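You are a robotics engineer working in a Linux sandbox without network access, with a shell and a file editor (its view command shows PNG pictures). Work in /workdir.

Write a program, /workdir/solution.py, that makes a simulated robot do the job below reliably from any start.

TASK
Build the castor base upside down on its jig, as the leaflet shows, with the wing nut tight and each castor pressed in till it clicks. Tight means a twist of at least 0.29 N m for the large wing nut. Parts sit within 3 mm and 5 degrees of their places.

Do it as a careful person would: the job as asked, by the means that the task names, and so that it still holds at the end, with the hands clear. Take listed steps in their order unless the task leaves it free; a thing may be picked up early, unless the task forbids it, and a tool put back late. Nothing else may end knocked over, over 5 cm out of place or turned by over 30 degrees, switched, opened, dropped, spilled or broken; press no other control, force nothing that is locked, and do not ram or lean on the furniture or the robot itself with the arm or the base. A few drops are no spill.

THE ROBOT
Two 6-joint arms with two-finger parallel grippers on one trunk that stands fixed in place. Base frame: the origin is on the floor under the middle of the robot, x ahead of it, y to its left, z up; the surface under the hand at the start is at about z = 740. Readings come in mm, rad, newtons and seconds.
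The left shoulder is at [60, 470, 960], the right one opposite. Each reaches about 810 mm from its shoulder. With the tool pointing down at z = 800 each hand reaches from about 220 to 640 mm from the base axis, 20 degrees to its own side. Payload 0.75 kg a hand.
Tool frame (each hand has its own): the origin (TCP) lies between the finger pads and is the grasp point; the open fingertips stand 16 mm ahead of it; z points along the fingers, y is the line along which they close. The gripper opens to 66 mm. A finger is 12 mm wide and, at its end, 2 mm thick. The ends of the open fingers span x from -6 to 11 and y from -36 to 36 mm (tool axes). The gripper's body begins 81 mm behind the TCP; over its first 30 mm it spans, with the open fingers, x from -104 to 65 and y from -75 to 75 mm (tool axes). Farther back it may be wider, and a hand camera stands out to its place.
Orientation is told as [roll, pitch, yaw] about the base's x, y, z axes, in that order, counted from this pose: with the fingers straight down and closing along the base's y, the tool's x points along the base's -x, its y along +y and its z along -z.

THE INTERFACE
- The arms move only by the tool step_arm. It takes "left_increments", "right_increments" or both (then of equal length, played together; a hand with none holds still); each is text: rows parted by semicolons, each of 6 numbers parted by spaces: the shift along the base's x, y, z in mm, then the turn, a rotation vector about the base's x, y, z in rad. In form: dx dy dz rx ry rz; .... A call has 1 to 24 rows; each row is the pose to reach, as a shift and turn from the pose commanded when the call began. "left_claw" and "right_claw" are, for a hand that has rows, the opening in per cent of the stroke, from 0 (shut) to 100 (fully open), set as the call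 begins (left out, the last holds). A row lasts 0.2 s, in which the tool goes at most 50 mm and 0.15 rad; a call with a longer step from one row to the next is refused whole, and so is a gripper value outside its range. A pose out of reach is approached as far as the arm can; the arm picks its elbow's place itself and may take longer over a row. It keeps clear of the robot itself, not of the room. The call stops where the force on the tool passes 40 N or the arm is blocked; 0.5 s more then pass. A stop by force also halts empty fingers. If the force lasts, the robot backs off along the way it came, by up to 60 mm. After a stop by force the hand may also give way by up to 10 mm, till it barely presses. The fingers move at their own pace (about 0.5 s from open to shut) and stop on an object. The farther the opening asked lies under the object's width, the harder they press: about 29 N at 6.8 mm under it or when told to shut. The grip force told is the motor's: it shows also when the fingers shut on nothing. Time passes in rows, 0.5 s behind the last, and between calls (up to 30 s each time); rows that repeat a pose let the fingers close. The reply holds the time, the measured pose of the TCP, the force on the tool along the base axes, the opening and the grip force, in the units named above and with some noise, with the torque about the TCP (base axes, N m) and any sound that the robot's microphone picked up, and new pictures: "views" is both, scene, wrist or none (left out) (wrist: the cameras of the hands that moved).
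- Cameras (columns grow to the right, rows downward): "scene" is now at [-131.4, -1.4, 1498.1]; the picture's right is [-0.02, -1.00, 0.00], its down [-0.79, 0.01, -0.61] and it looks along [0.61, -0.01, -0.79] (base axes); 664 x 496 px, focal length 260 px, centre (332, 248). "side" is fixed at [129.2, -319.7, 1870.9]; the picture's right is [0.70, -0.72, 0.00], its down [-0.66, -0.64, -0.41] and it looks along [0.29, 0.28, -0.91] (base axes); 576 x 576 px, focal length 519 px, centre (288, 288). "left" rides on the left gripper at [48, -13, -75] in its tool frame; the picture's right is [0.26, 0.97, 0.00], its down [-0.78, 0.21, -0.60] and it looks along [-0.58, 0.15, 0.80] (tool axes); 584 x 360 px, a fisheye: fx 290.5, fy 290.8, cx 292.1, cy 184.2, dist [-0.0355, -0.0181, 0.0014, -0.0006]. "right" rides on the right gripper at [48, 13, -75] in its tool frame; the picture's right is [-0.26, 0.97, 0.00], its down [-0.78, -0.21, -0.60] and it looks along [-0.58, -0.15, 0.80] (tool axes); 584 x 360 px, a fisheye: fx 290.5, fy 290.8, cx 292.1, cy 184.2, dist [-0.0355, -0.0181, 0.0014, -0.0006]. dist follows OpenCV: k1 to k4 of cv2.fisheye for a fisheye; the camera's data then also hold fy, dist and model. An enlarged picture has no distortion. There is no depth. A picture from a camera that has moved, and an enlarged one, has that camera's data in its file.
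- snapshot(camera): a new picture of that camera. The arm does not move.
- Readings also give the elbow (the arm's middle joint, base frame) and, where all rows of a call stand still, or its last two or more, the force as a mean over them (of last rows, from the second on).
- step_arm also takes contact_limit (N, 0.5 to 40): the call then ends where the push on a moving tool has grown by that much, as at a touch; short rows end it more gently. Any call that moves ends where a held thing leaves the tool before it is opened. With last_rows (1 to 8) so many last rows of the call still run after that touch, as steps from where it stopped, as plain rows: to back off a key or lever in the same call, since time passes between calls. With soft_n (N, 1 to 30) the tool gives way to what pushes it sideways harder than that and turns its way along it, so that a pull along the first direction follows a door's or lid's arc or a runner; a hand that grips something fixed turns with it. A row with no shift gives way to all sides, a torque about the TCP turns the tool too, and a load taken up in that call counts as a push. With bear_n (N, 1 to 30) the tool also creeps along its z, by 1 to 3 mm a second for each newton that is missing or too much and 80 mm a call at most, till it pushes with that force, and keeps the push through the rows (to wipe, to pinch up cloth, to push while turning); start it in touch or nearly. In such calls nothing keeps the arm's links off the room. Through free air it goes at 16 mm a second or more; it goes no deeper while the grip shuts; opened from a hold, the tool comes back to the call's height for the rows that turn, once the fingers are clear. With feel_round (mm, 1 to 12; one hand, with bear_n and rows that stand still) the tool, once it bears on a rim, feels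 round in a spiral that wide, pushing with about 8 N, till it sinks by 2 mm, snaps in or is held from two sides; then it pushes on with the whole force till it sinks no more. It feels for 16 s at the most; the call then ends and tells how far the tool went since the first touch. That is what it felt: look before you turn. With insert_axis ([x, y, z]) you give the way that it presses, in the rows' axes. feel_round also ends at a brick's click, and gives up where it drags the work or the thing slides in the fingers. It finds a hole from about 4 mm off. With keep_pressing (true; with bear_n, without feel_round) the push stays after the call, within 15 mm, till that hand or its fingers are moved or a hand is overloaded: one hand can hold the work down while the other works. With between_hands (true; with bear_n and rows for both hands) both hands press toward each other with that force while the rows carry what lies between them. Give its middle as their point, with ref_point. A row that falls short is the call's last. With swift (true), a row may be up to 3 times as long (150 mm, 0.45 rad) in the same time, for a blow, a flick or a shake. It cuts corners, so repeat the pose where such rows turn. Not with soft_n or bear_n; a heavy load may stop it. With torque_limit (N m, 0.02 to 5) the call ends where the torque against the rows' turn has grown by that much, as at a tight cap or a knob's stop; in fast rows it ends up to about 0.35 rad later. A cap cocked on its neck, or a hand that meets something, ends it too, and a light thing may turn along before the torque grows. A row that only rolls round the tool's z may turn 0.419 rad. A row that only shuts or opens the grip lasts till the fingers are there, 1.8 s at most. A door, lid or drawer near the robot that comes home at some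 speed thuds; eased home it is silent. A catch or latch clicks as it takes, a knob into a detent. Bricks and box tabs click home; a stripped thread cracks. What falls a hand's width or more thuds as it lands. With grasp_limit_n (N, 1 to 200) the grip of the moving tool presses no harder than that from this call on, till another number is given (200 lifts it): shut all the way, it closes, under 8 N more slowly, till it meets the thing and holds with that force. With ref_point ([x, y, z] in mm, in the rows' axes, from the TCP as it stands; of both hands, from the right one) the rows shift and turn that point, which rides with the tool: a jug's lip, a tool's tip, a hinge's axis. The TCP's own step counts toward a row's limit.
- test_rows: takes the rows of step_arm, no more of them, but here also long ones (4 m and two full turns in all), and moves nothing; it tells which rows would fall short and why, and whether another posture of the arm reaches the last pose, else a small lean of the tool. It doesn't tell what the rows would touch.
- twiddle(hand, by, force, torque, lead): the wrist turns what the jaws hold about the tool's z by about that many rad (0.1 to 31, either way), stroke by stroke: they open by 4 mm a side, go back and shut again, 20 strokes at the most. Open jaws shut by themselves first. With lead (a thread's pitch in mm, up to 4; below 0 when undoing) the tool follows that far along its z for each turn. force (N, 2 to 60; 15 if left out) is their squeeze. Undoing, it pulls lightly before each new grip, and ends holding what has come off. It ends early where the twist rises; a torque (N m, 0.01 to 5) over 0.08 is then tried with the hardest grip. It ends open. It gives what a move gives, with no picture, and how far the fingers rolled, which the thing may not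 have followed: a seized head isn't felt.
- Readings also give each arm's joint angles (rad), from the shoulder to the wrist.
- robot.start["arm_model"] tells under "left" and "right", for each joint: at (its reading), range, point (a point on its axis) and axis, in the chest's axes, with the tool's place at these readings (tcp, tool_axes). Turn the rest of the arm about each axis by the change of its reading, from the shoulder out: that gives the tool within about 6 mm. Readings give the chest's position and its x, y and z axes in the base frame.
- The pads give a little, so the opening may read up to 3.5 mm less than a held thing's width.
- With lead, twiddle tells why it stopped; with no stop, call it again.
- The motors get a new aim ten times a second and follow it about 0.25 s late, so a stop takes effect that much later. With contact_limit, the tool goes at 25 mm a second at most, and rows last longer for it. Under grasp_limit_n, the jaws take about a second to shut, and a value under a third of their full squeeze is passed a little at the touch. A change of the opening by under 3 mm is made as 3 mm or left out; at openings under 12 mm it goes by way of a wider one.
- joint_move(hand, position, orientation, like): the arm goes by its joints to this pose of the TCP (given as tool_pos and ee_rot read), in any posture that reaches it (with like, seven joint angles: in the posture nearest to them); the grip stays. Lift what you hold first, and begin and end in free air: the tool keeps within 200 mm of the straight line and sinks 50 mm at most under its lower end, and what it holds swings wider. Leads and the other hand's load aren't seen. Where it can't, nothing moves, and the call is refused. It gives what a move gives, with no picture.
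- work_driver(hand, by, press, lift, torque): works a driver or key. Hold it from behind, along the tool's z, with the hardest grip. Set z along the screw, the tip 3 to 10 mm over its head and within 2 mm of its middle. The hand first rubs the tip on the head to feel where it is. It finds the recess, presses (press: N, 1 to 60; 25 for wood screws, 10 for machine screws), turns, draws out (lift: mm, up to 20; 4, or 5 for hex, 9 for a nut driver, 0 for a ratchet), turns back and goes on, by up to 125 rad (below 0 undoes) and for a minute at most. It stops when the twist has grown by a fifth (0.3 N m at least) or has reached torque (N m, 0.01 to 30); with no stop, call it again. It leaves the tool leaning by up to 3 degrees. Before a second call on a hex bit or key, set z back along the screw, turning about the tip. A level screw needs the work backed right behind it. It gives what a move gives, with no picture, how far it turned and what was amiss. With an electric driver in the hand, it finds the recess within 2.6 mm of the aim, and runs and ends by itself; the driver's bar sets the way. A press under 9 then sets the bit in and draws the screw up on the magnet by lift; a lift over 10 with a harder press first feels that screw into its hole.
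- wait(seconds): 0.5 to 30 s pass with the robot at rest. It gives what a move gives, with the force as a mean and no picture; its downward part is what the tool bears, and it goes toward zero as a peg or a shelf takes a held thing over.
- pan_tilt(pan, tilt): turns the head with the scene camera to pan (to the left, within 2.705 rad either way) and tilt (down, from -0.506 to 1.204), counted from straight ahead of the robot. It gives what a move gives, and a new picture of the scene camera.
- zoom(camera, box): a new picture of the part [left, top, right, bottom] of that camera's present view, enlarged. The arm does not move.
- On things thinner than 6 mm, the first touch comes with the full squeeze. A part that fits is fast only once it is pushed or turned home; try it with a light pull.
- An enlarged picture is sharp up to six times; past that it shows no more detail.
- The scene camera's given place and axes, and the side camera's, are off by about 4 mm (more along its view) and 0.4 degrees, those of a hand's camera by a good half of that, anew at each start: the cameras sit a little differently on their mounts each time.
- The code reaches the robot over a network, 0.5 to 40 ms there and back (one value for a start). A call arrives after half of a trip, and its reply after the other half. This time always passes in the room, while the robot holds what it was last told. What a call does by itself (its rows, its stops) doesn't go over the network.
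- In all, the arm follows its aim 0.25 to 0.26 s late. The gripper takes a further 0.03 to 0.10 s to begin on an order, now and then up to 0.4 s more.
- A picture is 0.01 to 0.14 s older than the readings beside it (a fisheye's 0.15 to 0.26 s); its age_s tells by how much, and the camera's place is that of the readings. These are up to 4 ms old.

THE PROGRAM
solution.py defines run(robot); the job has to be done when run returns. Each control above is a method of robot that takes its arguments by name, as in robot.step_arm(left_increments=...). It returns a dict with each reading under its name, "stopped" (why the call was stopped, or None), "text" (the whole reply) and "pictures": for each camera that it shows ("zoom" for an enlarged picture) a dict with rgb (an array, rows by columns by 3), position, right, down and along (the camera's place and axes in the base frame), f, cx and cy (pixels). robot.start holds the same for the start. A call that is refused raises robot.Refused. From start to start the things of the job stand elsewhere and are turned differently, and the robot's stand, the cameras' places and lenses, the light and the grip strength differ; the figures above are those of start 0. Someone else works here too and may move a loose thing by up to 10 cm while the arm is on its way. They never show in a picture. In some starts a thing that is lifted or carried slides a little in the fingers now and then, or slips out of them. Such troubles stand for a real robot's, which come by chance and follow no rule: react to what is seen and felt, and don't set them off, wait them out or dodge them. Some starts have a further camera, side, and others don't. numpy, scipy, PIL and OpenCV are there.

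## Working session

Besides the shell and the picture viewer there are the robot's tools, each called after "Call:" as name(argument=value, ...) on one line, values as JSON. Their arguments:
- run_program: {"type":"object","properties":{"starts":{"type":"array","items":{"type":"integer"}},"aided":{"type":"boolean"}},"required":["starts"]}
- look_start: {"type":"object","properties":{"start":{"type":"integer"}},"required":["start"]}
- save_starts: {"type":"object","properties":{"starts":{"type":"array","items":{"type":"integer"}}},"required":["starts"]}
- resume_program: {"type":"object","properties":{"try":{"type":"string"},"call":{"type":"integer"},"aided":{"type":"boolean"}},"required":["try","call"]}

Start 0 reads:
t: 0.0
left_tool_pos: [351.2, 226.3, 1078.4]
left_ee_rot: [0.01, 0.01, -0.003]
left_ft_force: [0.4, 0.3, 0.0]
left_torque: [0.03, 0.04, -0.04]
left_grip_width: 66.1
left_finger_force: 0.0
left_joint angles: [0.696, 0.082, 0.0, 1.41, 0.0, 1.665, 0.693]
left_elbow: [124.1, 416.2, 1254.1]
right_tool_pos: [282.6, -57.5, 1041.0]
right_ee_rot: [-0.014, 0.007, 0.002]
right_ft_force: [0.0, 0.8, 0.3]
right_torque: [0.03, -0.01, -0.01]
right_grip_width: 66.1
right_finger_force: 0.1
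right_joint angles: [1.075, 0.407, 0.0, 1.068, 0.002, 1.682, 1.073]
right_elbow: [141.9, -316.8, 1212.1]
chest position: [-0.1, -0.1, 960.1]
chest axes: [[1.0, 0.0, 0.0], [0.0, 1.0, 0.0], [0.0, 0.0, 1.0]]
head pan, tilt: [-0.017, 0.913]
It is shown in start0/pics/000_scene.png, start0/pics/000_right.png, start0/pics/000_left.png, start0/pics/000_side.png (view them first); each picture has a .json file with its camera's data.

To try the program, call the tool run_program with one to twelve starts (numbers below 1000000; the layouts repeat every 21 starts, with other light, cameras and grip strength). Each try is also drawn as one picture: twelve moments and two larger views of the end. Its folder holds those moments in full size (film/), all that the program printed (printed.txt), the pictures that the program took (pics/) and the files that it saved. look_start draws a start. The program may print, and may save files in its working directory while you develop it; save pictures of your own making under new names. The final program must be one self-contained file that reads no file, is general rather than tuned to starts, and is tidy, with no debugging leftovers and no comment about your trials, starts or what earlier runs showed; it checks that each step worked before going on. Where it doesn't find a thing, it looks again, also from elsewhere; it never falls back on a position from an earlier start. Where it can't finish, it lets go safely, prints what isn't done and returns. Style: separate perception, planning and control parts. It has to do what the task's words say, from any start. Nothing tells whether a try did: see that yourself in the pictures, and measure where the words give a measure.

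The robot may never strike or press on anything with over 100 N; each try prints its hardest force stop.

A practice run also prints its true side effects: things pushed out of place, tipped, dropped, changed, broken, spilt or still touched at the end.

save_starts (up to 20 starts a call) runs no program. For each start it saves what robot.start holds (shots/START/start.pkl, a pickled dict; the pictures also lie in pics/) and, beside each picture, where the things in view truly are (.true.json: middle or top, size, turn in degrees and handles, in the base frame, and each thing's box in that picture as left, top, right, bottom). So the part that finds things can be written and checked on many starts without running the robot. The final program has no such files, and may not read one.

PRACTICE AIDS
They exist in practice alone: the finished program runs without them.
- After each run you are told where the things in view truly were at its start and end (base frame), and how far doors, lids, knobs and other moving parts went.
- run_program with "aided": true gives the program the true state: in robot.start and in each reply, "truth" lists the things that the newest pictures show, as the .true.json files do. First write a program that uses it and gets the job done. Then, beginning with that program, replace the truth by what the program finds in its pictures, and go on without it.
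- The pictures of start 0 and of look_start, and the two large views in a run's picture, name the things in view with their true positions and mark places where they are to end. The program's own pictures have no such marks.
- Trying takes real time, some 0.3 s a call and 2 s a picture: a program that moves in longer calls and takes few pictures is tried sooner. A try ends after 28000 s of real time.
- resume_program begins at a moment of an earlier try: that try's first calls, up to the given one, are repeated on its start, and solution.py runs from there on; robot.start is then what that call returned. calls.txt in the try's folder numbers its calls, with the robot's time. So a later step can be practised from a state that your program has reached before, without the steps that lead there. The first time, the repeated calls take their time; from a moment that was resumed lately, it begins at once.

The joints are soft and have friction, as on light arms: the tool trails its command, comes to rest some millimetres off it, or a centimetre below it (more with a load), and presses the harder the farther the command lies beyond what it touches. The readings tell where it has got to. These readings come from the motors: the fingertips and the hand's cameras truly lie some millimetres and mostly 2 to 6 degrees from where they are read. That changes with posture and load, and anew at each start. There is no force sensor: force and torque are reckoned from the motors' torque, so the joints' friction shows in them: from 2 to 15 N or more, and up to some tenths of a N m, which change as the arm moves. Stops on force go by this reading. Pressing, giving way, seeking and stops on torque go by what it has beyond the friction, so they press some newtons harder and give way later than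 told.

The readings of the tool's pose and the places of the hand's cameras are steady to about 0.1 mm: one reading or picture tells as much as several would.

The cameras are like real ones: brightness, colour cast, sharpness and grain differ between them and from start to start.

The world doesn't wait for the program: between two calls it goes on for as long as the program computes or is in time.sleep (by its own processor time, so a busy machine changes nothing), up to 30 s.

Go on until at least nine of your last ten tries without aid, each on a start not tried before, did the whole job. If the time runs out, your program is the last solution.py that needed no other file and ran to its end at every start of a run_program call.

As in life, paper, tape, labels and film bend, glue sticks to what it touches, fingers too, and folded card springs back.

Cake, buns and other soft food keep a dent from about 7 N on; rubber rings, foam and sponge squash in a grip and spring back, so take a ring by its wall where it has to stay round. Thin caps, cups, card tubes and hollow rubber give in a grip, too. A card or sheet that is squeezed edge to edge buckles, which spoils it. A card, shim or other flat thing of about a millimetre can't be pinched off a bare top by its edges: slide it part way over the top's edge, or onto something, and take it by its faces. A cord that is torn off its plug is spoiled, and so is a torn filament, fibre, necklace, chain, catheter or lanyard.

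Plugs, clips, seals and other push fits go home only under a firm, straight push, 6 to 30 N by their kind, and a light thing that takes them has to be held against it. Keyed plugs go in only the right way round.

```bash
cd /workdir; ls -laR . | head -50; cat start0/pics/*.json | head -150; nproc; free -g; python3 -c "import sys,cv2,numpy,scipy,PIL;print(sys.version,cv2.__version__,numpy.__version__,scipy.__version__,PIL.__version__)"
```

```text
.:
total 16
drwxr-xr-x  4 agent agent 4096 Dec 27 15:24 .
drwxr-xr-x 22 root  root  4096 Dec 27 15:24 ..
drwxr-xr-x  2 agent agent 4096 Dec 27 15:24 pics
drwxr-xr-x  3 agent agent 4096 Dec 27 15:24 start0

./pics:
total 8
drwxr-xr-x 2 agent agent 4096 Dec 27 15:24 .
drwxr-xr-x 4 agent agent 4096 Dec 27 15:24 ..

./start0:
total 12
drwxr-xr-x 3 agent agent 4096 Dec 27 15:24 .
drwxr-xr-x 4 agent agent 4096 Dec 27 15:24 ..
drwxr-xr-x 2 agent agent 4096 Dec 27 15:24 pics

./start0/pics:
total 1700
drwxr-xr-x 2 agent agent   4096 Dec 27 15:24 .
drwxr-xr-x 3 agent agent   4096 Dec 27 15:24 ..
-rw-r--r-- 1 agent agent    274 Jan  1  1970 000_left.json
-rw-r--r-- 1 agent agent 346244 Jan  1  1970 000_left.png
-rw-r--r-- 1 agent agent    274 Jan  1  1970 000_right.json
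-rw-r--r-- 1 agent agent 323348 Jan  1  1970 000_right.png
-rw-r--r-- 1 agent agent    196 Jan  1  1970 000_scene.json
-rw-r--r-- 1 agent agent 444620 Jan  1  1970 000_scene.png
-rw-r--r-- 1 agent agent    196 Jan  1  1970 000_side.json
-rw-r--r-- 1 agent agent 597774 Jan  1  1970 000_side.png
{"position": [304.3, 213.0, 1152.9], "right": [-0.2533, 0.9673, 0.0142], "down": [0.7829, 0.1963, 0.5904], "along": [0.5683, 0.1606, -0.8069], "f": 290.5, "cx": 292.1, "cy": 184.2, "fy": 290.8, "dist": [-0.0355, -0.0181, 0.0014, -0.0006], "model": "fisheye", "age_s": 0.206}{"position": [236.0, -45.4, 1116.4], "right": [0.2537, 0.9672, -0.014], "down": [0.7811, -0.1963, 0.5927], "along": [0.5705, -0.1613, -0.8054], "f": 290.5, "cx": 292.1, "cy": 184.2, "fy": 290.8, "dist": [-0.0355, -0.0181, 0.0014, -0.0006], "model": "fisheye", "age_s": 0.21}{"position": [-131.4, -1.4, 1498.1], "right": [-0.0181, -0.9998, 0.0], "down": [-0.7908, 0.0143, -0.6119], "along": [0.6118, -0.0111, -0.791], "f": 259.6, "cx": 332.0, "cy": 248.0, "age_s": 0.091}{"position": [129.2, -319.7, 1870.9], "right": [0.6964, -0.7176, 0.0], "down": [-0.655, -0.6357, -0.4085], "along": [0.2932, 0.2845, -0.9127], "f": 518.9, "cx": 288.0, "cy": 288.0, "age_s": 0.084}2
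               total        used        free      shared  buff/cache   available
Mem:               3           0           3           0           0           3
Swap:              0           0           0
3.13.15 (main, Aug  5 2026, 12:25:43) [GCC 15.3.0] 4.12.0 2.3.5 1.16.1 12.3.0
```

View /workdir/start0/pics/000_scene.png

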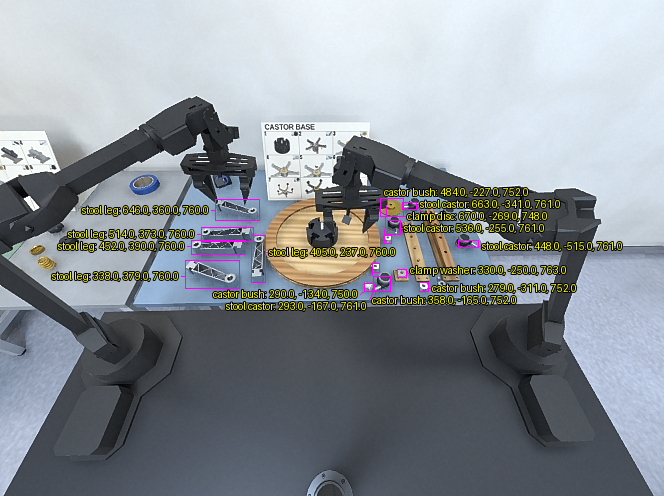

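View /workdir/start0/pics/000_right.png

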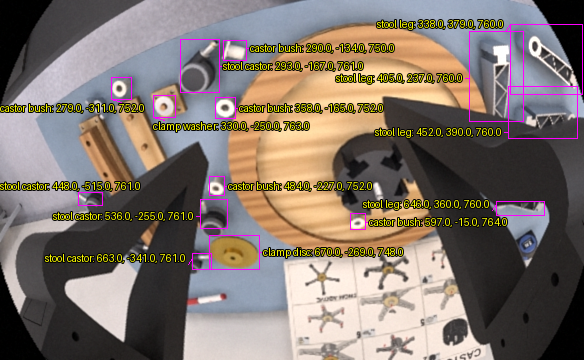

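View /workdir/start0/pics/000_left.png

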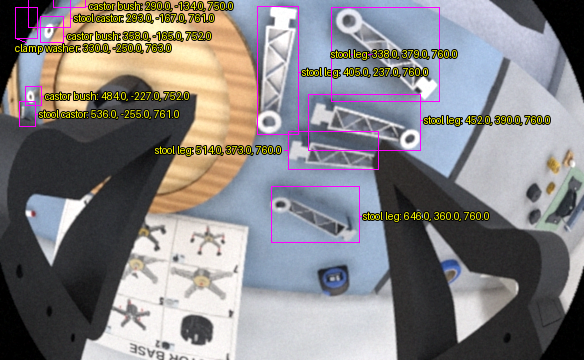

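View /workdir/start0/pics/000_side.png

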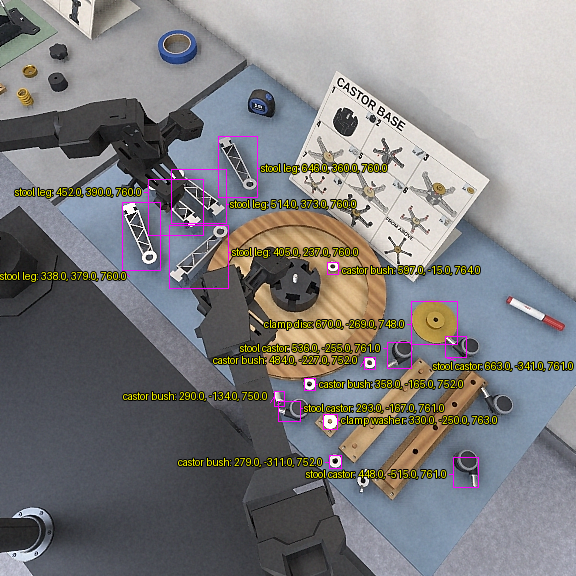

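Call:
save_starts(starts=[0,1,2,3,4,5,6,7,8,9,10,11,12,13,14,15,16,17,18,19])

```text
shots/0: start.pkl, pics/000_scene.true.json, pics/000_right.true.json, pics/000_left.true.json, pics/000_side.true.json
shots/1: start.pkl, pics/000_scene.true.json, pics/000_right.true.json, pics/000_left.true.json, pics/000_side.true.json
shots/2: start.pkl, pics/000_scene.true.json, pics/000_right.true.json, pics/000_left.true.json, pics/000_side.true.json
shots/3: start.pkl, pics/000_scene.true.json, pics/000_right.true.json, pics/000_left.true.json, pics/000_side.true.json
shots/4: start.pkl, pics/000_scene.true.json, pics/000_right.true.json, pics/000_left.true.json, pics/000_side.true.json
shots/5: start.pkl, pics/000_scene.true.json, pics/000_right.true.json, pics/000_left.true.json, pics/000_side.true.json
shots/6: start.pkl, pics/000_scene.true.json, pics/000_right.true.json, pics/000_left.true.json, pics/000_side.true.json
shots/7: start.pkl, pics/000_scene.true.json, pics/000_right.true.json, pics/000_left.true.json, pics/000_side.true.json
shots/8: start.pkl, pics/000_scene.true.json, pics/000_right.true.json, pics/000_left.true.json, pics/000_side.true.json
shots/9: start.pkl, pics/000_scene.true.json, pics/000_right.true.json, pics/000_left.true.json, pics/000_side.true.json
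shots/10: start.pkl, pics/000_scene.true.json, pics/000_right.true.json, pics/000_left.true.json, pics/000_side.true.json
shots/11: start.pkl, pics/000_scene.true.json, pics/000_right.true.json, pics/000_left.true.json, pics/000_side.true.json
shots/12: start.pkl, pics/000_scene.true.json, pics/000_right.true.json, pics/000_left.true.json, pics/000_side.true.json
shots/13: start.pkl, pics/000_scene.true.json, pics/000_right.true.json, pics/000_left.true.json, pics/000_side.true.json
shots/14: start.pkl, pics/000_scene.true.json, pics/000_right.true.json, pics/000_left.true.json, pics/000_side.true.json
shots/15: start.pkl, pics/000_scene.true.json, pics/000_right.true.json, pics/000_left.true.json, pics/000_side.true.json
shots/16: start.pkl, pics/000_scene.true.json, pics/000_right.true.json, pics/000_left.true.json, pics/000_side.true.json
shots/17: start.pkl, pics/000_scene.true.json, pics/000_right.true.json, pics/000_left.true.json, pics/000_side.true.json
shots/18: start.pkl, pics/000_scene.true.json, pics/000_right.true.json, pics/000_left.true.json, pics/000_side.true.json
shots/19: start.pkl, pics/000_scene.true.json, pics/000_right.true.json, pics/000_left.true.json, pics/000_side.true.json
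```

```bash
cd /workdir; cat > solution.py <<'E'
from PIL import Image
def run(robot):
    print({k:(v if k not in('pictures',) else list(v)) for k,v in robot.start.items()})
    print([m for m in dir(robot) if not m.startswith('_')])
    r=robot.zoom(camera='side',box=[285,60,495,290]); print(r['text'])
    r=robot.zoom(camera='side',box=[310,70,410,170])
    r=robot.zoom(camera='side',box=[380,120,490,230])
    r=robot.zoom(camera='side',box=[290,140,400,250])
    r=robot.zoom(camera='side',box=[350,180,460,290])
    r=robot.zoom(camera='side',box=[250,240,350,340])
    r=robot.zoom(camera='side',box=[290,350,400,500])
    r=robot.zoom(camera='side',box=[380,290,520,430])
    r=robot.zoom(camera='side',box=[120,180,240,300])
    print({k:(v if k not in('pictures',) else {a:{c:d for c,d in b.items() if c!='rgb'} for a,b in v.items()}) for k,v in r.items()})
E
```

```text
(no output)
```

Call:
run_program(starts=[0], aided=true)

```text
start 0: the program ran to its end; ended at 0 s after 9 calls; force stops 0; side effects: none; picture: runs/002_start0/film.png
truly, at the start (base frame, mm): stool leg middle [405.0, 237.0, 760.0], turned 5.0 degrees; castor bush middle [279.0, -311.0, 752.0], turned 180.0 degrees; stool leg middle [338.0, 379.0, 760.0], turned -111.0 degrees; castor bush middle [358.0, -165.0, 752.0], turned -89.0 degrees; stool leg middle [452.0, 390.0, 760.0], turned 89.0 degrees; castor bush middle [290.0, -134.0, 750.0], turned -36.0 degrees; stool leg middle [514.0, 373.0, 760.0], turned 90.0 degrees; castor bush middle [597.0, -15.0, 764.0], turned 129.0 degrees; stool leg middle [646.0, 360.0, 760.0], turned -109.0 degrees; castor bush middle [484.0, -227.0, 752.0], turned 160.0 degrees; clamp disc middle [670.0, -269.0, 748.0],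 turned -97.0 degrees; clamp washer middle [330.0, -250.0, 763.0], turned -90.0 degrees; stool castor middle [293.0, -167.0, 761.0], turned 28.0 degrees; stool castor middle [663.0, -341.0, 761.0], turned -1.0 degrees; stool castor middle [448.0, -515.0, 761.0], turned 132.0 degrees; stool castor middle [536.0, -255.0, 761.0], turned 74.0 degrees
truly, at the end (base frame, mm): stool leg middle [405.0, 237.0, 760.0], turned 5.0 degrees; castor bush middle [279.0, -311.0, 752.0], turned 180.0 degrees; stool leg middle [338.0, 379.0, 760.0], turned -111.0 degrees; castor bush middle [358.0, -165.0, 752.0], turned -89.0 degrees; stool leg middle [452.0, 390.0, 760.0], turned 89.0 degrees; castor bush middle [290.0, -134.0, 750.0], turned -36.0 degrees; stool leg middle [514.0, 373.0, 760.0], turned 90.0 degrees; castor bush middle [597.0, -15.0, 764.0], turned 129.0 degrees; stool leg middle [646.0, 360.0, 760.0], turned -109.0 degrees; castor bush middle [484.0, -227.0, 752.0], turned 160.0 degrees; clamp disc middle [670.0, -269.0, 748.0], turned -97.0 degrees; clamp washer middle [330.0, -250.0, 763.0], turned -90.0 degrees; stool castor middle [293.0, -167.0, 761.0], turned 28.0 degrees; stool castor middle [663.0, -341.0, 761.0], turned -1.0 degrees; stool castor middle [448.0, -515.0, 761.0], turned 132.0 degrees; stool castor middle [536.0, -255.0, 761.0], turned 74.0 degrees
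ntre': [405.0, 237.0, 760.0], 'size': [178.0, 36.0, 40.0], 'yaw': 5.0, 'tilt': 0, 'foot_top_z': [740.0, 780.0]}, {'name': 'castor bush', 'centre': [279.0, -311.0, 752.0], 'size': [25.0, 25.0, 25.0], 'yaw': 180.0, 'tilt': 0, 'foot_top_z': [740.0, 765.0]}, {'name': 'stool leg', 'centre': [338.0, 379.0, 760.0], 'size': [178.0, 36.0, 40.0], 'yaw': -111.0, 'tilt': 0, 'foot_top_z': [740.0, 780.0]}, {'name': 'castor bush', 'centre': [358.0, -165.0, 752.0], 'size': [25.0, 25.0, 25.0], 'yaw': -89.0, 'tilt': 0, 'foot_top_z': [740.0, 765.0]}, {'name': 'stool leg', 'centre': [452.0, 390.0, 760.0], 'size': [178.0, 36.0, 40.0], 'yaw': 89.0, 'tilt': 0, 'foot_top_z': [740.0, 780.0]}, {'name': 'castor bush', 'centre': [290.0, -134.0, 750.0], 'size': [25.0, 25.0, 25.0], 'yaw': -36.0, 'tilt': 78, 'foot_top_z': [732.0, 767.0]}, {'name': 'stool leg', 'centre': [514.0, 373.0, 760.0], 'size': [178.0, 36.0, 40.0], 'yaw': 90.0, 'tilt': 0, 'foot_top_z': [740.0, 780.0]}, {'name': 'castor bush', 'centre': [597.0, -15.0, 764.0], 'size': [25.0, 25.0, 25.0], 'yaw': 129.0, 'tilt': 0, 'foot_top_z': [752.0, 777.0]}, {'name': 'stool leg', 'centre': [646.0, 360.0, 760.0], 'size': [178.0, 36.0, 40.0], 'yaw': -109.0, 'tilt': 0, 'foot_top_z': [740.0, 780.0]}, {'name': 'castor bush', 'centre': [484.0, -227.0, 752.0], 'size': [25.0, 25.0, 25.0], 'yaw': 160.0, 'tilt': 0, 'foot_top_z': [740.0, 765.0]}, {'name': 'clamp disc', 'centre': [670.0, -269.0, 748.0], 'size': [104.0, 104.0, 16.0], 'yaw': -97.0, 'tilt': 0, 'foot_top_z': [740.0, 756.0]}, {'name': 'clamp washer', 'centre': [330.0, -250.0, 763.0], 'size': [30.0, 30.0, 2.0], 'yaw': -90.0, 'tilt': 0, 'foot_top_z': [762.0, 765.0]}, {'name': 'stool castor', 'centre': [293.0, -167.0, 761.0], 'size': [46.0, 17.0, 56.0], 'yaw': 28.0, 'tilt': 90, 'foot_top_z': [753.0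, 770.0]}, {'name': 'stool castor', 'centre': [663.0, -341.0, 761.0], 'size': [46.0, 17.0, 56.0], 'yaw': -1.0, 'tilt': 90, 'foot_top_z': [753.0, 770.0]}, {'name': 'stool castor', 'centre': [448.0, -515.0, 761.0], 'size': [46.0, 17.0, 56.0], 'yaw': 132.0, 'tilt': 90, 'foot_top_z': [753.0, 770.0]}, {'name': 'stool castor', 'centre': [536.0, -255.0, 761.0], 'size': [46.0, 17.0, 56.0], 'yaw': 74.0, 'tilt': 90, 'foot_top_z': [753.0, 770.0]}], 'pictures': {'zoom': {'position': array([ 129.2, -319.7, 1870.9]), 'right': array([ 0.6964, -0.7176,  0.    ]), 'down': array([-0.655 , -0.6357, -0.4085]), 'along': array([ 0.2932,  0.2845, -0.9127]), 'f': 2490.7, 'cx': 806.4, 'cy': 518.4, 'age_s': 0.075}}}
```

```bash
cd /workdir; ls -R runs | head -60; head -c 9000 runs/002_start0/printed.txt; cat runs/002_start0/calls.txt; cat shots/0/pics/000_side.true.json | head -c 3000
```

```text
runs:
002_start0

runs/002_start0:
calls.txt
film
film.png
pics
printed.txt
solution.py

runs/002_start0/film:
00_0s.png
01_0s.png
02_0s.png
03_0s.png
04_0s.png
05_0s.png
06_0s.png
07_0s.png
08_0s.png
09_0s.png
10_0s.png
11_0s.png

runs/002_start0/pics:
000_left.json
000_left.png
000_right.json
000_right.png
000_scene.json
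000_scene.png
000_side.json
000_side.png
001_zoom.json
001_zoom.png
002_zoom.json
002_zoom.png
003_zoom.json
003_zoom.png
004_zoom.json
004_zoom.png
005_zoom.json
005_zoom.png
006_zoom.json
006_zoom.png
007_zoom.json
007_zoom.png
008_zoom.json
008_zoom.png
009_zoom.json
009_zoom.png
{'stopped': None, 'text': 't: 0.0\nleft_tool_pos: [351.2, 226.3, 1078.4]\nleft_ee_rot: [0.01, 0.01, -0.003]\nleft_ft_force: [0.4, 0.3, 0.0]\nleft_torque: [0.03, 0.04, -0.04]\nleft_grip_width: 66.1\nleft_finger_force: 0.0\nleft_joint angles: [0.696, 0.082, 0.0, 1.41, 0.0, 1.665, 0.693]\nleft_elbow: [124.1, 416.2, 1254.1]\nright_tool_pos: [282.6, -57.5, 1041.0]\nright_ee_rot: [-0.014, 0.007, 0.002]\nright_ft_force: [0.0, 0.8, 0.3]\nright_torque: [0.03, -0.01, -0.01]\nright_grip_width: 66.1\nright_finger_force: 0.1\nright_joint angles: [1.075, 0.407, 0.0, 1.068, 0.002, 1.682, 1.073]\nright_elbow: [141.9, -316.8, 1212.1]\nchest position: [-0.1, -0.1, 960.1]\nchest axes: [[1.0, 0.0, 0.0], [0.0, 1.0, 0.0], [0.0, 0.0, 1.0]]\nhead pan, tilt: [-0.017, 0.913]', 't': 0.0, 'left_tool_pos': [351.2, 226.3, 1078.4], 'left_ee_rot': [0.01, 0.01, -0.003], 'left_ft_force': [0.4, 0.3, 0.0], 'left_torque': [0.03, 0.04, -0.04], 'left_grip_width': 66.1, 'left_finger_force': 0.0, 'left_joint angles': [0.696, 0.082, 0.0, 1.41, 0.0, 1.665, 0.693], 'left_elbow': [124.1, 416.2, 1254.1], 'right_tool_pos': [282.6, -57.5, 1041.0], 'right_ee_rot': [-0.014, 0.007, 0.002], 'right_ft_force': [0.0, 0.8, 0.3], 'right_torque': [0.03, -0.01, -0.01], 'right_grip_width': 66.1, 'right_finger_force': 0.1, 'right_joint angles': [1.075, 0.407, 0.0, 1.068, 0.002, 1.682, 1.073], 'right_elbow': [141.9, -316.8, 1212.1], 'chest position': [-0.1, -0.1, 960.1], 'chest axes': [[1.0, 0.0, 0.0], [0.0, 1.0, 0.0], [0.0, 0.0, 1.0]], 'head pan, tilt':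 [-0.017, 0.913], 'truth': [{'name': 'stool leg', 'centre': [405.0, 237.0, 760.0], 'size': [178.0, 36.0, 40.0], 'yaw': 5.0, 'tilt': 0, 'foot_top_z': [740.0, 780.0]}, {'name': 'castor bush', 'centre': [279.0, -311.0, 752.0], 'size': [25.0, 25.0, 25.0], 'yaw': 180.0, 'tilt': 0, 'foot_top_z': [740.0, 765.0]}, {'name': 'stool leg', 'centre': [338.0, 379.0, 760.0], 'size': [178.0, 36.0, 40.0], 'yaw': -111.0, 'tilt': 0, 'foot_top_z': [740.0, 780.0]}, {'name': 'castor bush', 'centre': [358.0, -165.0, 752.0], 'size': [25.0, 25.0, 25.0], 'yaw': -89.0, 'tilt': 0, 'foot_top_z': [740.0, 765.0]}, {'name': 'stool leg', 'centre': [452.0, 390.0, 760.0], 'size': [178.0, 36.0, 40.0], 'yaw': 89.0, 'tilt': 0, 'foot_top_z': [740.0, 780.0]}, {'name': 'castor bush', 'centre': [290.0, -134.0, 750.0], 'size': [25.0, 25.0, 25.0], 'yaw': -36.0, 'tilt': 78, 'foot_top_z': [732.0, 767.0]}, {'name': 'stool leg', 'centre': [514.0, 373.0, 760.0], 'size': [178.0, 36.0, 40.0], 'yaw': 90.0, 'tilt': 0, 'foot_top_z': [740.0, 780.0]}, {'name': 'castor bush', 'centre': [597.0, -15.0, 764.0], 'size': [25.0, 25.0, 25.0], 'yaw': 129.0, 'tilt': 0, 'foot_top_z': [752.0, 777.0]}, {'name': 'stool leg', 'centre': [646.0, 360.0, 760.0], 'size': [178.0, 36.0, 40.0], 'yaw': -109.0, 'tilt': 0, 'foot_top_z': [740.0, 780.0]}, {'name': 'castor bush', 'centre': [484.0, -227.0, 752.0], 'size': [25.0, 25.0, 25.0], 'yaw': 160.0, 'tilt': 0, 'foot_top_z': [740.0, 765.0]}, {'name': 'clamp disc', 'centre': [670.0, -269.0, 748.0], 'size': [104.0, 104.0, 16.0], 'yaw': -97.0, 'tilt': 0, 'foot_top_z': [740.0, 756.0]}, {'name': 'clamp washer', 'centre': [330.0, -250.0, 763.0], 'size': [30.0, 30.0, 2.0], 'yaw': -90.0, 'tilt': 0, 'foot_top_z': [762.0, 765.0]}, {'name': 'stool castor', 'centre': [293.0, -167.0, 761.0], 'size': [46.0, 17.0,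 56.0], 'yaw': 28.0, 'tilt': 90, 'foot_top_z': [753.0, 770.0]}, {'name': 'stool castor', 'centre': [663.0, -341.0, 761.0], 'size': [46.0, 17.0, 56.0], 'yaw': -1.0, 'tilt': 90, 'foot_top_z': [753.0, 770.0]}, {'name': 'stool castor', 'centre': [448.0, -515.0, 761.0], 'size': [46.0, 17.0, 56.0], 'yaw': 132.0, 'tilt': 90, 'foot_top_z': [753.0, 770.0]}, {'name': 'stool castor', 'centre': [536.0, -255.0, 761.0], 'size': [46.0, 17.0, 56.0], 'yaw': 74.0, 'tilt': 90, 'foot_top_z': [753.0, 770.0]}], 'pictures': ['scene', 'right', 'left', 'side'], 'arm_model': {'left': {'at': [0.69708, 0.08168, 0.0, 1.40988, -0.00087, 1.66557, 0.69307], 'range': [[-3.05433, 3.05433], [-1.81514, 1.22173], [0.0, 0.0], [0.03491, 3.10669], [-3.05433, 3.05433], [-1.8326, 2.19911], [-3.05433, 3.05433]], 'point': [[60.0, 470.0, -48.0], [60.0, 470.0, 0.0], [60.0, 470.0, 0.0], [124.3, 416.2, 294.1], [277.1, 288.2, 310.0], [353.6, 224.2, 317.9], [352.4, 225.3, 213.2]], 'axis': [[0.0, 0.0, -1.0], [0.642, 0.7667, 0.0], [0.0, 0.0, 0.0], [0.642, 0.7667, 0.0], [-0.7643, 0.64, -0.0792], [0.6419, 0.7668, 0.0009], [0.0113, -0.0106, 0.9999]], 'slides': [False, False, False, False, False, False, False], 'tcp': [351.4, 226.3, 118.2], 'tool_axes': [[-0.9999, 0.003, 0.0105], [0.0031, 0.9999, 0.0105], [-0.0105, 0.0106, -0.9999]]}, 'right': {'at': [1.07582, 0.40684, 0.0, 1.06762, 0.00122, 1.68285, 1.0732], 'range': [[-3.05433, 3.05433], [-1.81514, 1.22173], [0.0, 0.0], [0.03491, 3.10669], [-3.05433, 3.05433], [-1.8326, 2.19911], [-3.05433, 3.05433]], 'point': [[60.0, -470.0, -48.0], [60.0, -470.0, 0.0], [60.0, -470.0, 0.0], [142.4, -317.4, 252.0], [236.9, -142.2, 271.2], [284.2, -54.6, 280.8], [283.3, -56.0, 176.1]], 'axis': [[0.0, 0.0, 1.0], [-0.88, 0.475, 0.0], [0.0, 0.0, 0.0], [-0.88, 0.475, 0.0], [0.4728, 0.8759, 0.0963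], [-0.88, 0.4749, 0.0013], [-0.0086, -0.0132, -0.9999]], 'slides': [False, False, False, False, False, False, False], 'tcp': [282.6, -57.3, 81.1], 'tool_axes': [[-1.0, -0.0019, 0.0078], [-0.002, 0.9999, -0.0132], [-0.0078, -0.0132, -0.9999]]}}}
['Refused', 'start']
2.50 times; it has an f, cx and cy of its own
{'stopped': None, 'text': '4.80 times; it has an f, cx and cy of its own', '4.80 times; it has an f, cx and cy of its own': '', 'truth': [{'name': 'stool leg', 'centre': [405.0, 237.0, 760.0], 'size': [178.0, 36.0, 40.0], 'yaw': 5.0, 'tilt': 0, 'foot_top_z': [740.0, 780.0]}, {'name': 'castor bush', 'centre': [279.0, -311.0, 752.0], 'size': [25.0, 25.0, 25.0], 'yaw': 180.0, 'tilt': 0, 'foot_top_z': [740.0, 765.0]}, {'name': 'stool leg', 'centre': [338.0, 379.0, 760.0], 'size': [178.0, 36.0, 40.0], 'yaw': -111.0, 'tilt': 0, 'foot_top_z': [740.0, 780.0]}, {'name': 'castor bush', 'centre': [358.0, -165.0, 752.0], 'size': [25.0, 25.0, 25.0], 'yaw': -89.0, 'tilt': 0, 'foot_top_z': [740.0, 765.0]}, {'name': 'stool leg', 'centre': [452.0, 390.0, 760.0], 'size': [178.0, 36.0, 40.0], 'yaw': 89.0, 'tilt': 0, 'foot_top_z': [740.0, 780.0]}, {'name': 'castor bush', 'centre': [290.0, -134.0, 750.0], 'size': [25.0, 25.0, 25.0], 'yaw': -36.0, 'tilt': 78, 'foot_top_z': [732.0, 767.0]}, {'name': 'stool leg', 'centre': [514.0, 373.0, 760.0], 'size': [178.0, 36.0, 40.0], 'yaw': 90.0, 'tilt': 0, 'foot_top_z': [740.0, 780.0]}, {'name': 'castor bush', 'centre': [597.0, -15.0, 764.0], 'size': [25.0, 25.0, 25.0], 'yaw': 129.0, 'tilt': 0, 'foot_top_z': [752.0, 777.0]}, {'name': 'stool leg', 'centre': [646.0, 360.0, 760.0], 'size': [178.0, 36.0, 40.0], 'yaw': -109.0, 'tilt': 0, 'foot_top_z': [740.0, 780.0]}, {'name': 'castor bush', 'centre': [484.0, -227.0, 752.0], 'size': [25.0, 25.0, 25.0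], 'yaw': 160.0, 'tilt': 0, 'foot_top_z': [740.0, 765.0]}, {'name': 'clamp disc', 'centre': [670.0, -269.0, 748.0], 'size': [104.0, 104.0, 16.0], 'yaw': -97.0, 'tilt': 0, 'foot_top_z': [740.0, 756.0]}, {'name': 'clamp washer', 'centre': [330.0, -250.0, 763.0], 'size': [30.0, 30.0, 2.0], 'yaw': -90.0, 'tilt': 0, 'foot_top_z': [762.0, 765.0]}, {'name': 'stool castor', 'centre': [293.0, -167.0, 761.0], 'size': [46.0, 17.0, 56.0], 'yaw': 28.0, 'tilt': 90, 'foot_top_z': [753.0, 770.0]}, {'name': 'stool castor', 'centre': [663.0, -341.0, 761.0], 'size': [46.0, 17.0, 56.0], 'yaw': -1.0, 'tilt': 90, 'foot_top_z': [753.0, 770.0]}, {'name': 'stool castor', 'centre': [448.0, -515.0, 761.0], 'size': [46.0, 17.0, 56.0], 'yaw': 132.0, 'tilt': 90, 'foot_top_z': [753.0, 770.0]}, {'name': 'stool castor', 'centre': [536.0, -255.0, 761.0], 'size': [46.0, 17.0, 56.0], 'yaw': 74.0, 'tilt': 90, 'foot_top_z': [753.0, 770.0]}], 'pictures': {'zoom': {'position': array([ 129.2, -319.7, 1870.9]), 'right': array([ 0.6964, -0.7176,  0.    ]), 'down': array([-0.655 , -0.6357, -0.4085]), 'along': array([ 0.2932,  0.2845, -0.9127]), 'f': 2490.7, 'cx': 806.4, 'cy': 518.4, 'age_s': 0.075}}}
1 0.1 s zoom
2 0.1 s zoom
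3 0.1 s zoom
4 0.1 s zoom
5 0.2 s zoom
6 0.2 s zoom
7 0.2 s zoom
8 0.3 s zoom
9 0.3 s zoom
{"time_s": 0.0, "things": [{"name": "stool leg", "centre": [405.0, 237.0, 760.0], "size": [178.0, 36.0, 40.0], "yaw": 5.0, "tilt": 0, "foot_top_z": [740.0, 780.0], "box": [169, 225, 228, 288]}, {"name": "castor bush", "centre": [279.0, -311.0, 752.0], "size": [25.0, 25.0, 25.0], "yaw": 180.0, "tilt": 0, "foot_top_z": [740.0, 765.0], "box": [329, 455, 341, 468]}, {"name": "stool leg", "centre": [338.0, 379.0, 760.0], "size": [178.0, 36.0, 40.0], "yaw": -111.0, "tilt": 0, "foot_top_z": [740.0, 780.0], "box": [122, 202, 160, 270]}, {"name": "castor bush", "centre": [358.0, -165.0, 752.0], "size": [25.0, 25.0, 25.0], "yaw": -89.0, "tilt": 0, "foot_top_z": [740.0, 765.0], "box": [304, 378, 315, 390]}, {"name": "stool leg", "centre": [452.0, 390.0, 760.0], "size": [178.0, 36.0, 40.0], "yaw": 89.0, "tilt": 0, "foot_top_z": [740.0, 780.0], "box": [148, 179, 203, 235]}, {"name": "castor bush", "centre": [290.0, -134.0, 750.0], "size": [25.0, 25.0, 25.0], "yaw": -36.0, "tilt": 78, "foot_top_z": [732.0, 767.0], "box": [274, 391, 284, 406]}, {"name": "stool leg", "centre": [514.0, 373.0, 760.0], "size": [178.0, 36.0, 40.0], "yaw": 90.0, "tilt": 0, "foot_top_z": [740.0, 780.0], "box": [171, 169, 226, 223]}, {"name": "castor bush", "centre": [597.0, -15.0, 764.0], "size": [25.0, 25.0, 25.0], "yaw": 129.0, "tilt": 0, "foot_top_z": [752.0, 777.0], "box": [327, 262, 338, 274]}, {"name": "stool leg", "centre": [646.0, 360.0, 760.0], "size": [178.0, 36.0, 40.0], "yaw": -109.0, "tilt": 0, "foot_top_z": [740.0, 780.0], "box": [218, 136, 257, 197]}, {"name": "castor bush", "centre": [484.0, -227.0, 752.0], "size": [25.0, 25.0, 25.0], "yaw": 160.0, "tilt": 0, "foot_top_z": [740.0, 765.0], "box": [364, 357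, 375, 369]}, {"name": "clamp disc", "centre": [670.0, -269.0, 748.0], "size": [104.0, 104.0, 16.0], "yaw": -97.0, "tilt": 0, "foot_top_z": [740.0, 756.0], "box": [411, 301, 457, 344]}, {"name": "clamp washer", "centre": [330.0, -250.0, 763.0], "size": [30.0, 30.0, 2.0], "yaw": -90.0, "tilt": 0, "foot_top_z": [762.0, 765.0], "box": [323, 414, 337, 429]}, {"name": "stool castor", "centre": [293.0, -167.0, 761.0], "size": [46.0, 17.0, 56.0], "yaw": 28.0, "tilt": 90, "foot_top_z": [753.0, 770.0], "box": [278, 401, 300, 421]}, {"name": "stool castor", "centre": [663.0, -341.0, 761.0], "size": [46.0, 17.0, 56.0], "yaw": -1.0, "tilt": 90, "foot_top_z": [753.0, 770.0], "box": [445, 336, 466, 357]}, {"name": "stool castor", "centre": [448.0, -515.0, 761.0], "size": [46.0, 17.0, 56.0], "yaw": 132.0, "tilt": 90, "foot_top_z": [753.0, 770.0], "box": [453, 457, 478, 487]}, {"name": "stool castor", "centre": [536.0, -255.0, 761.0], "size": [46.0, 17.0, 56.0], "yaw": 74.0, "tilt": 90, "foot_top_z": [753.0, 770.0], "box": [387, 342, 411, 368]}]}
```

View /workdir/runs/002_start0/pics/001_zoom.png

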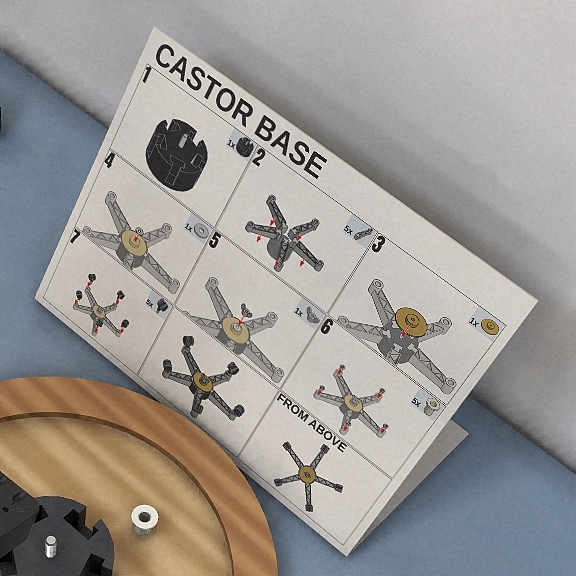

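View /workdir/runs/002_start0/pics/002_zoom.png

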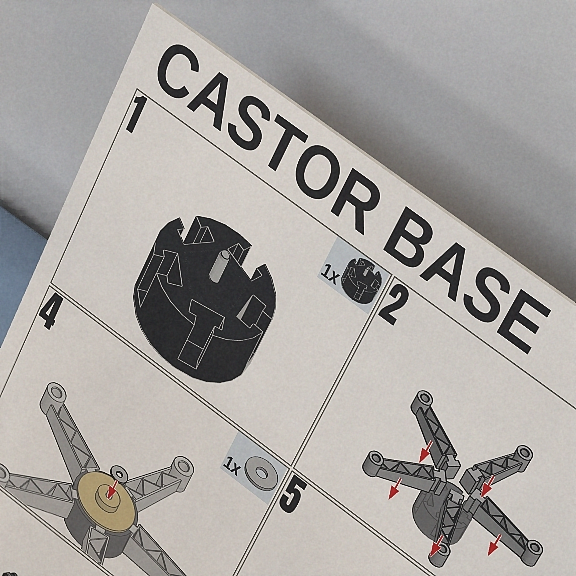

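View /workdir/runs/002_start0/pics/003_zoom.png

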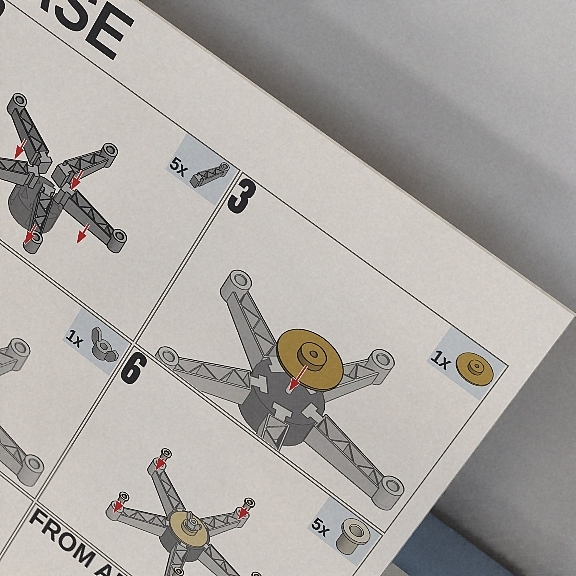

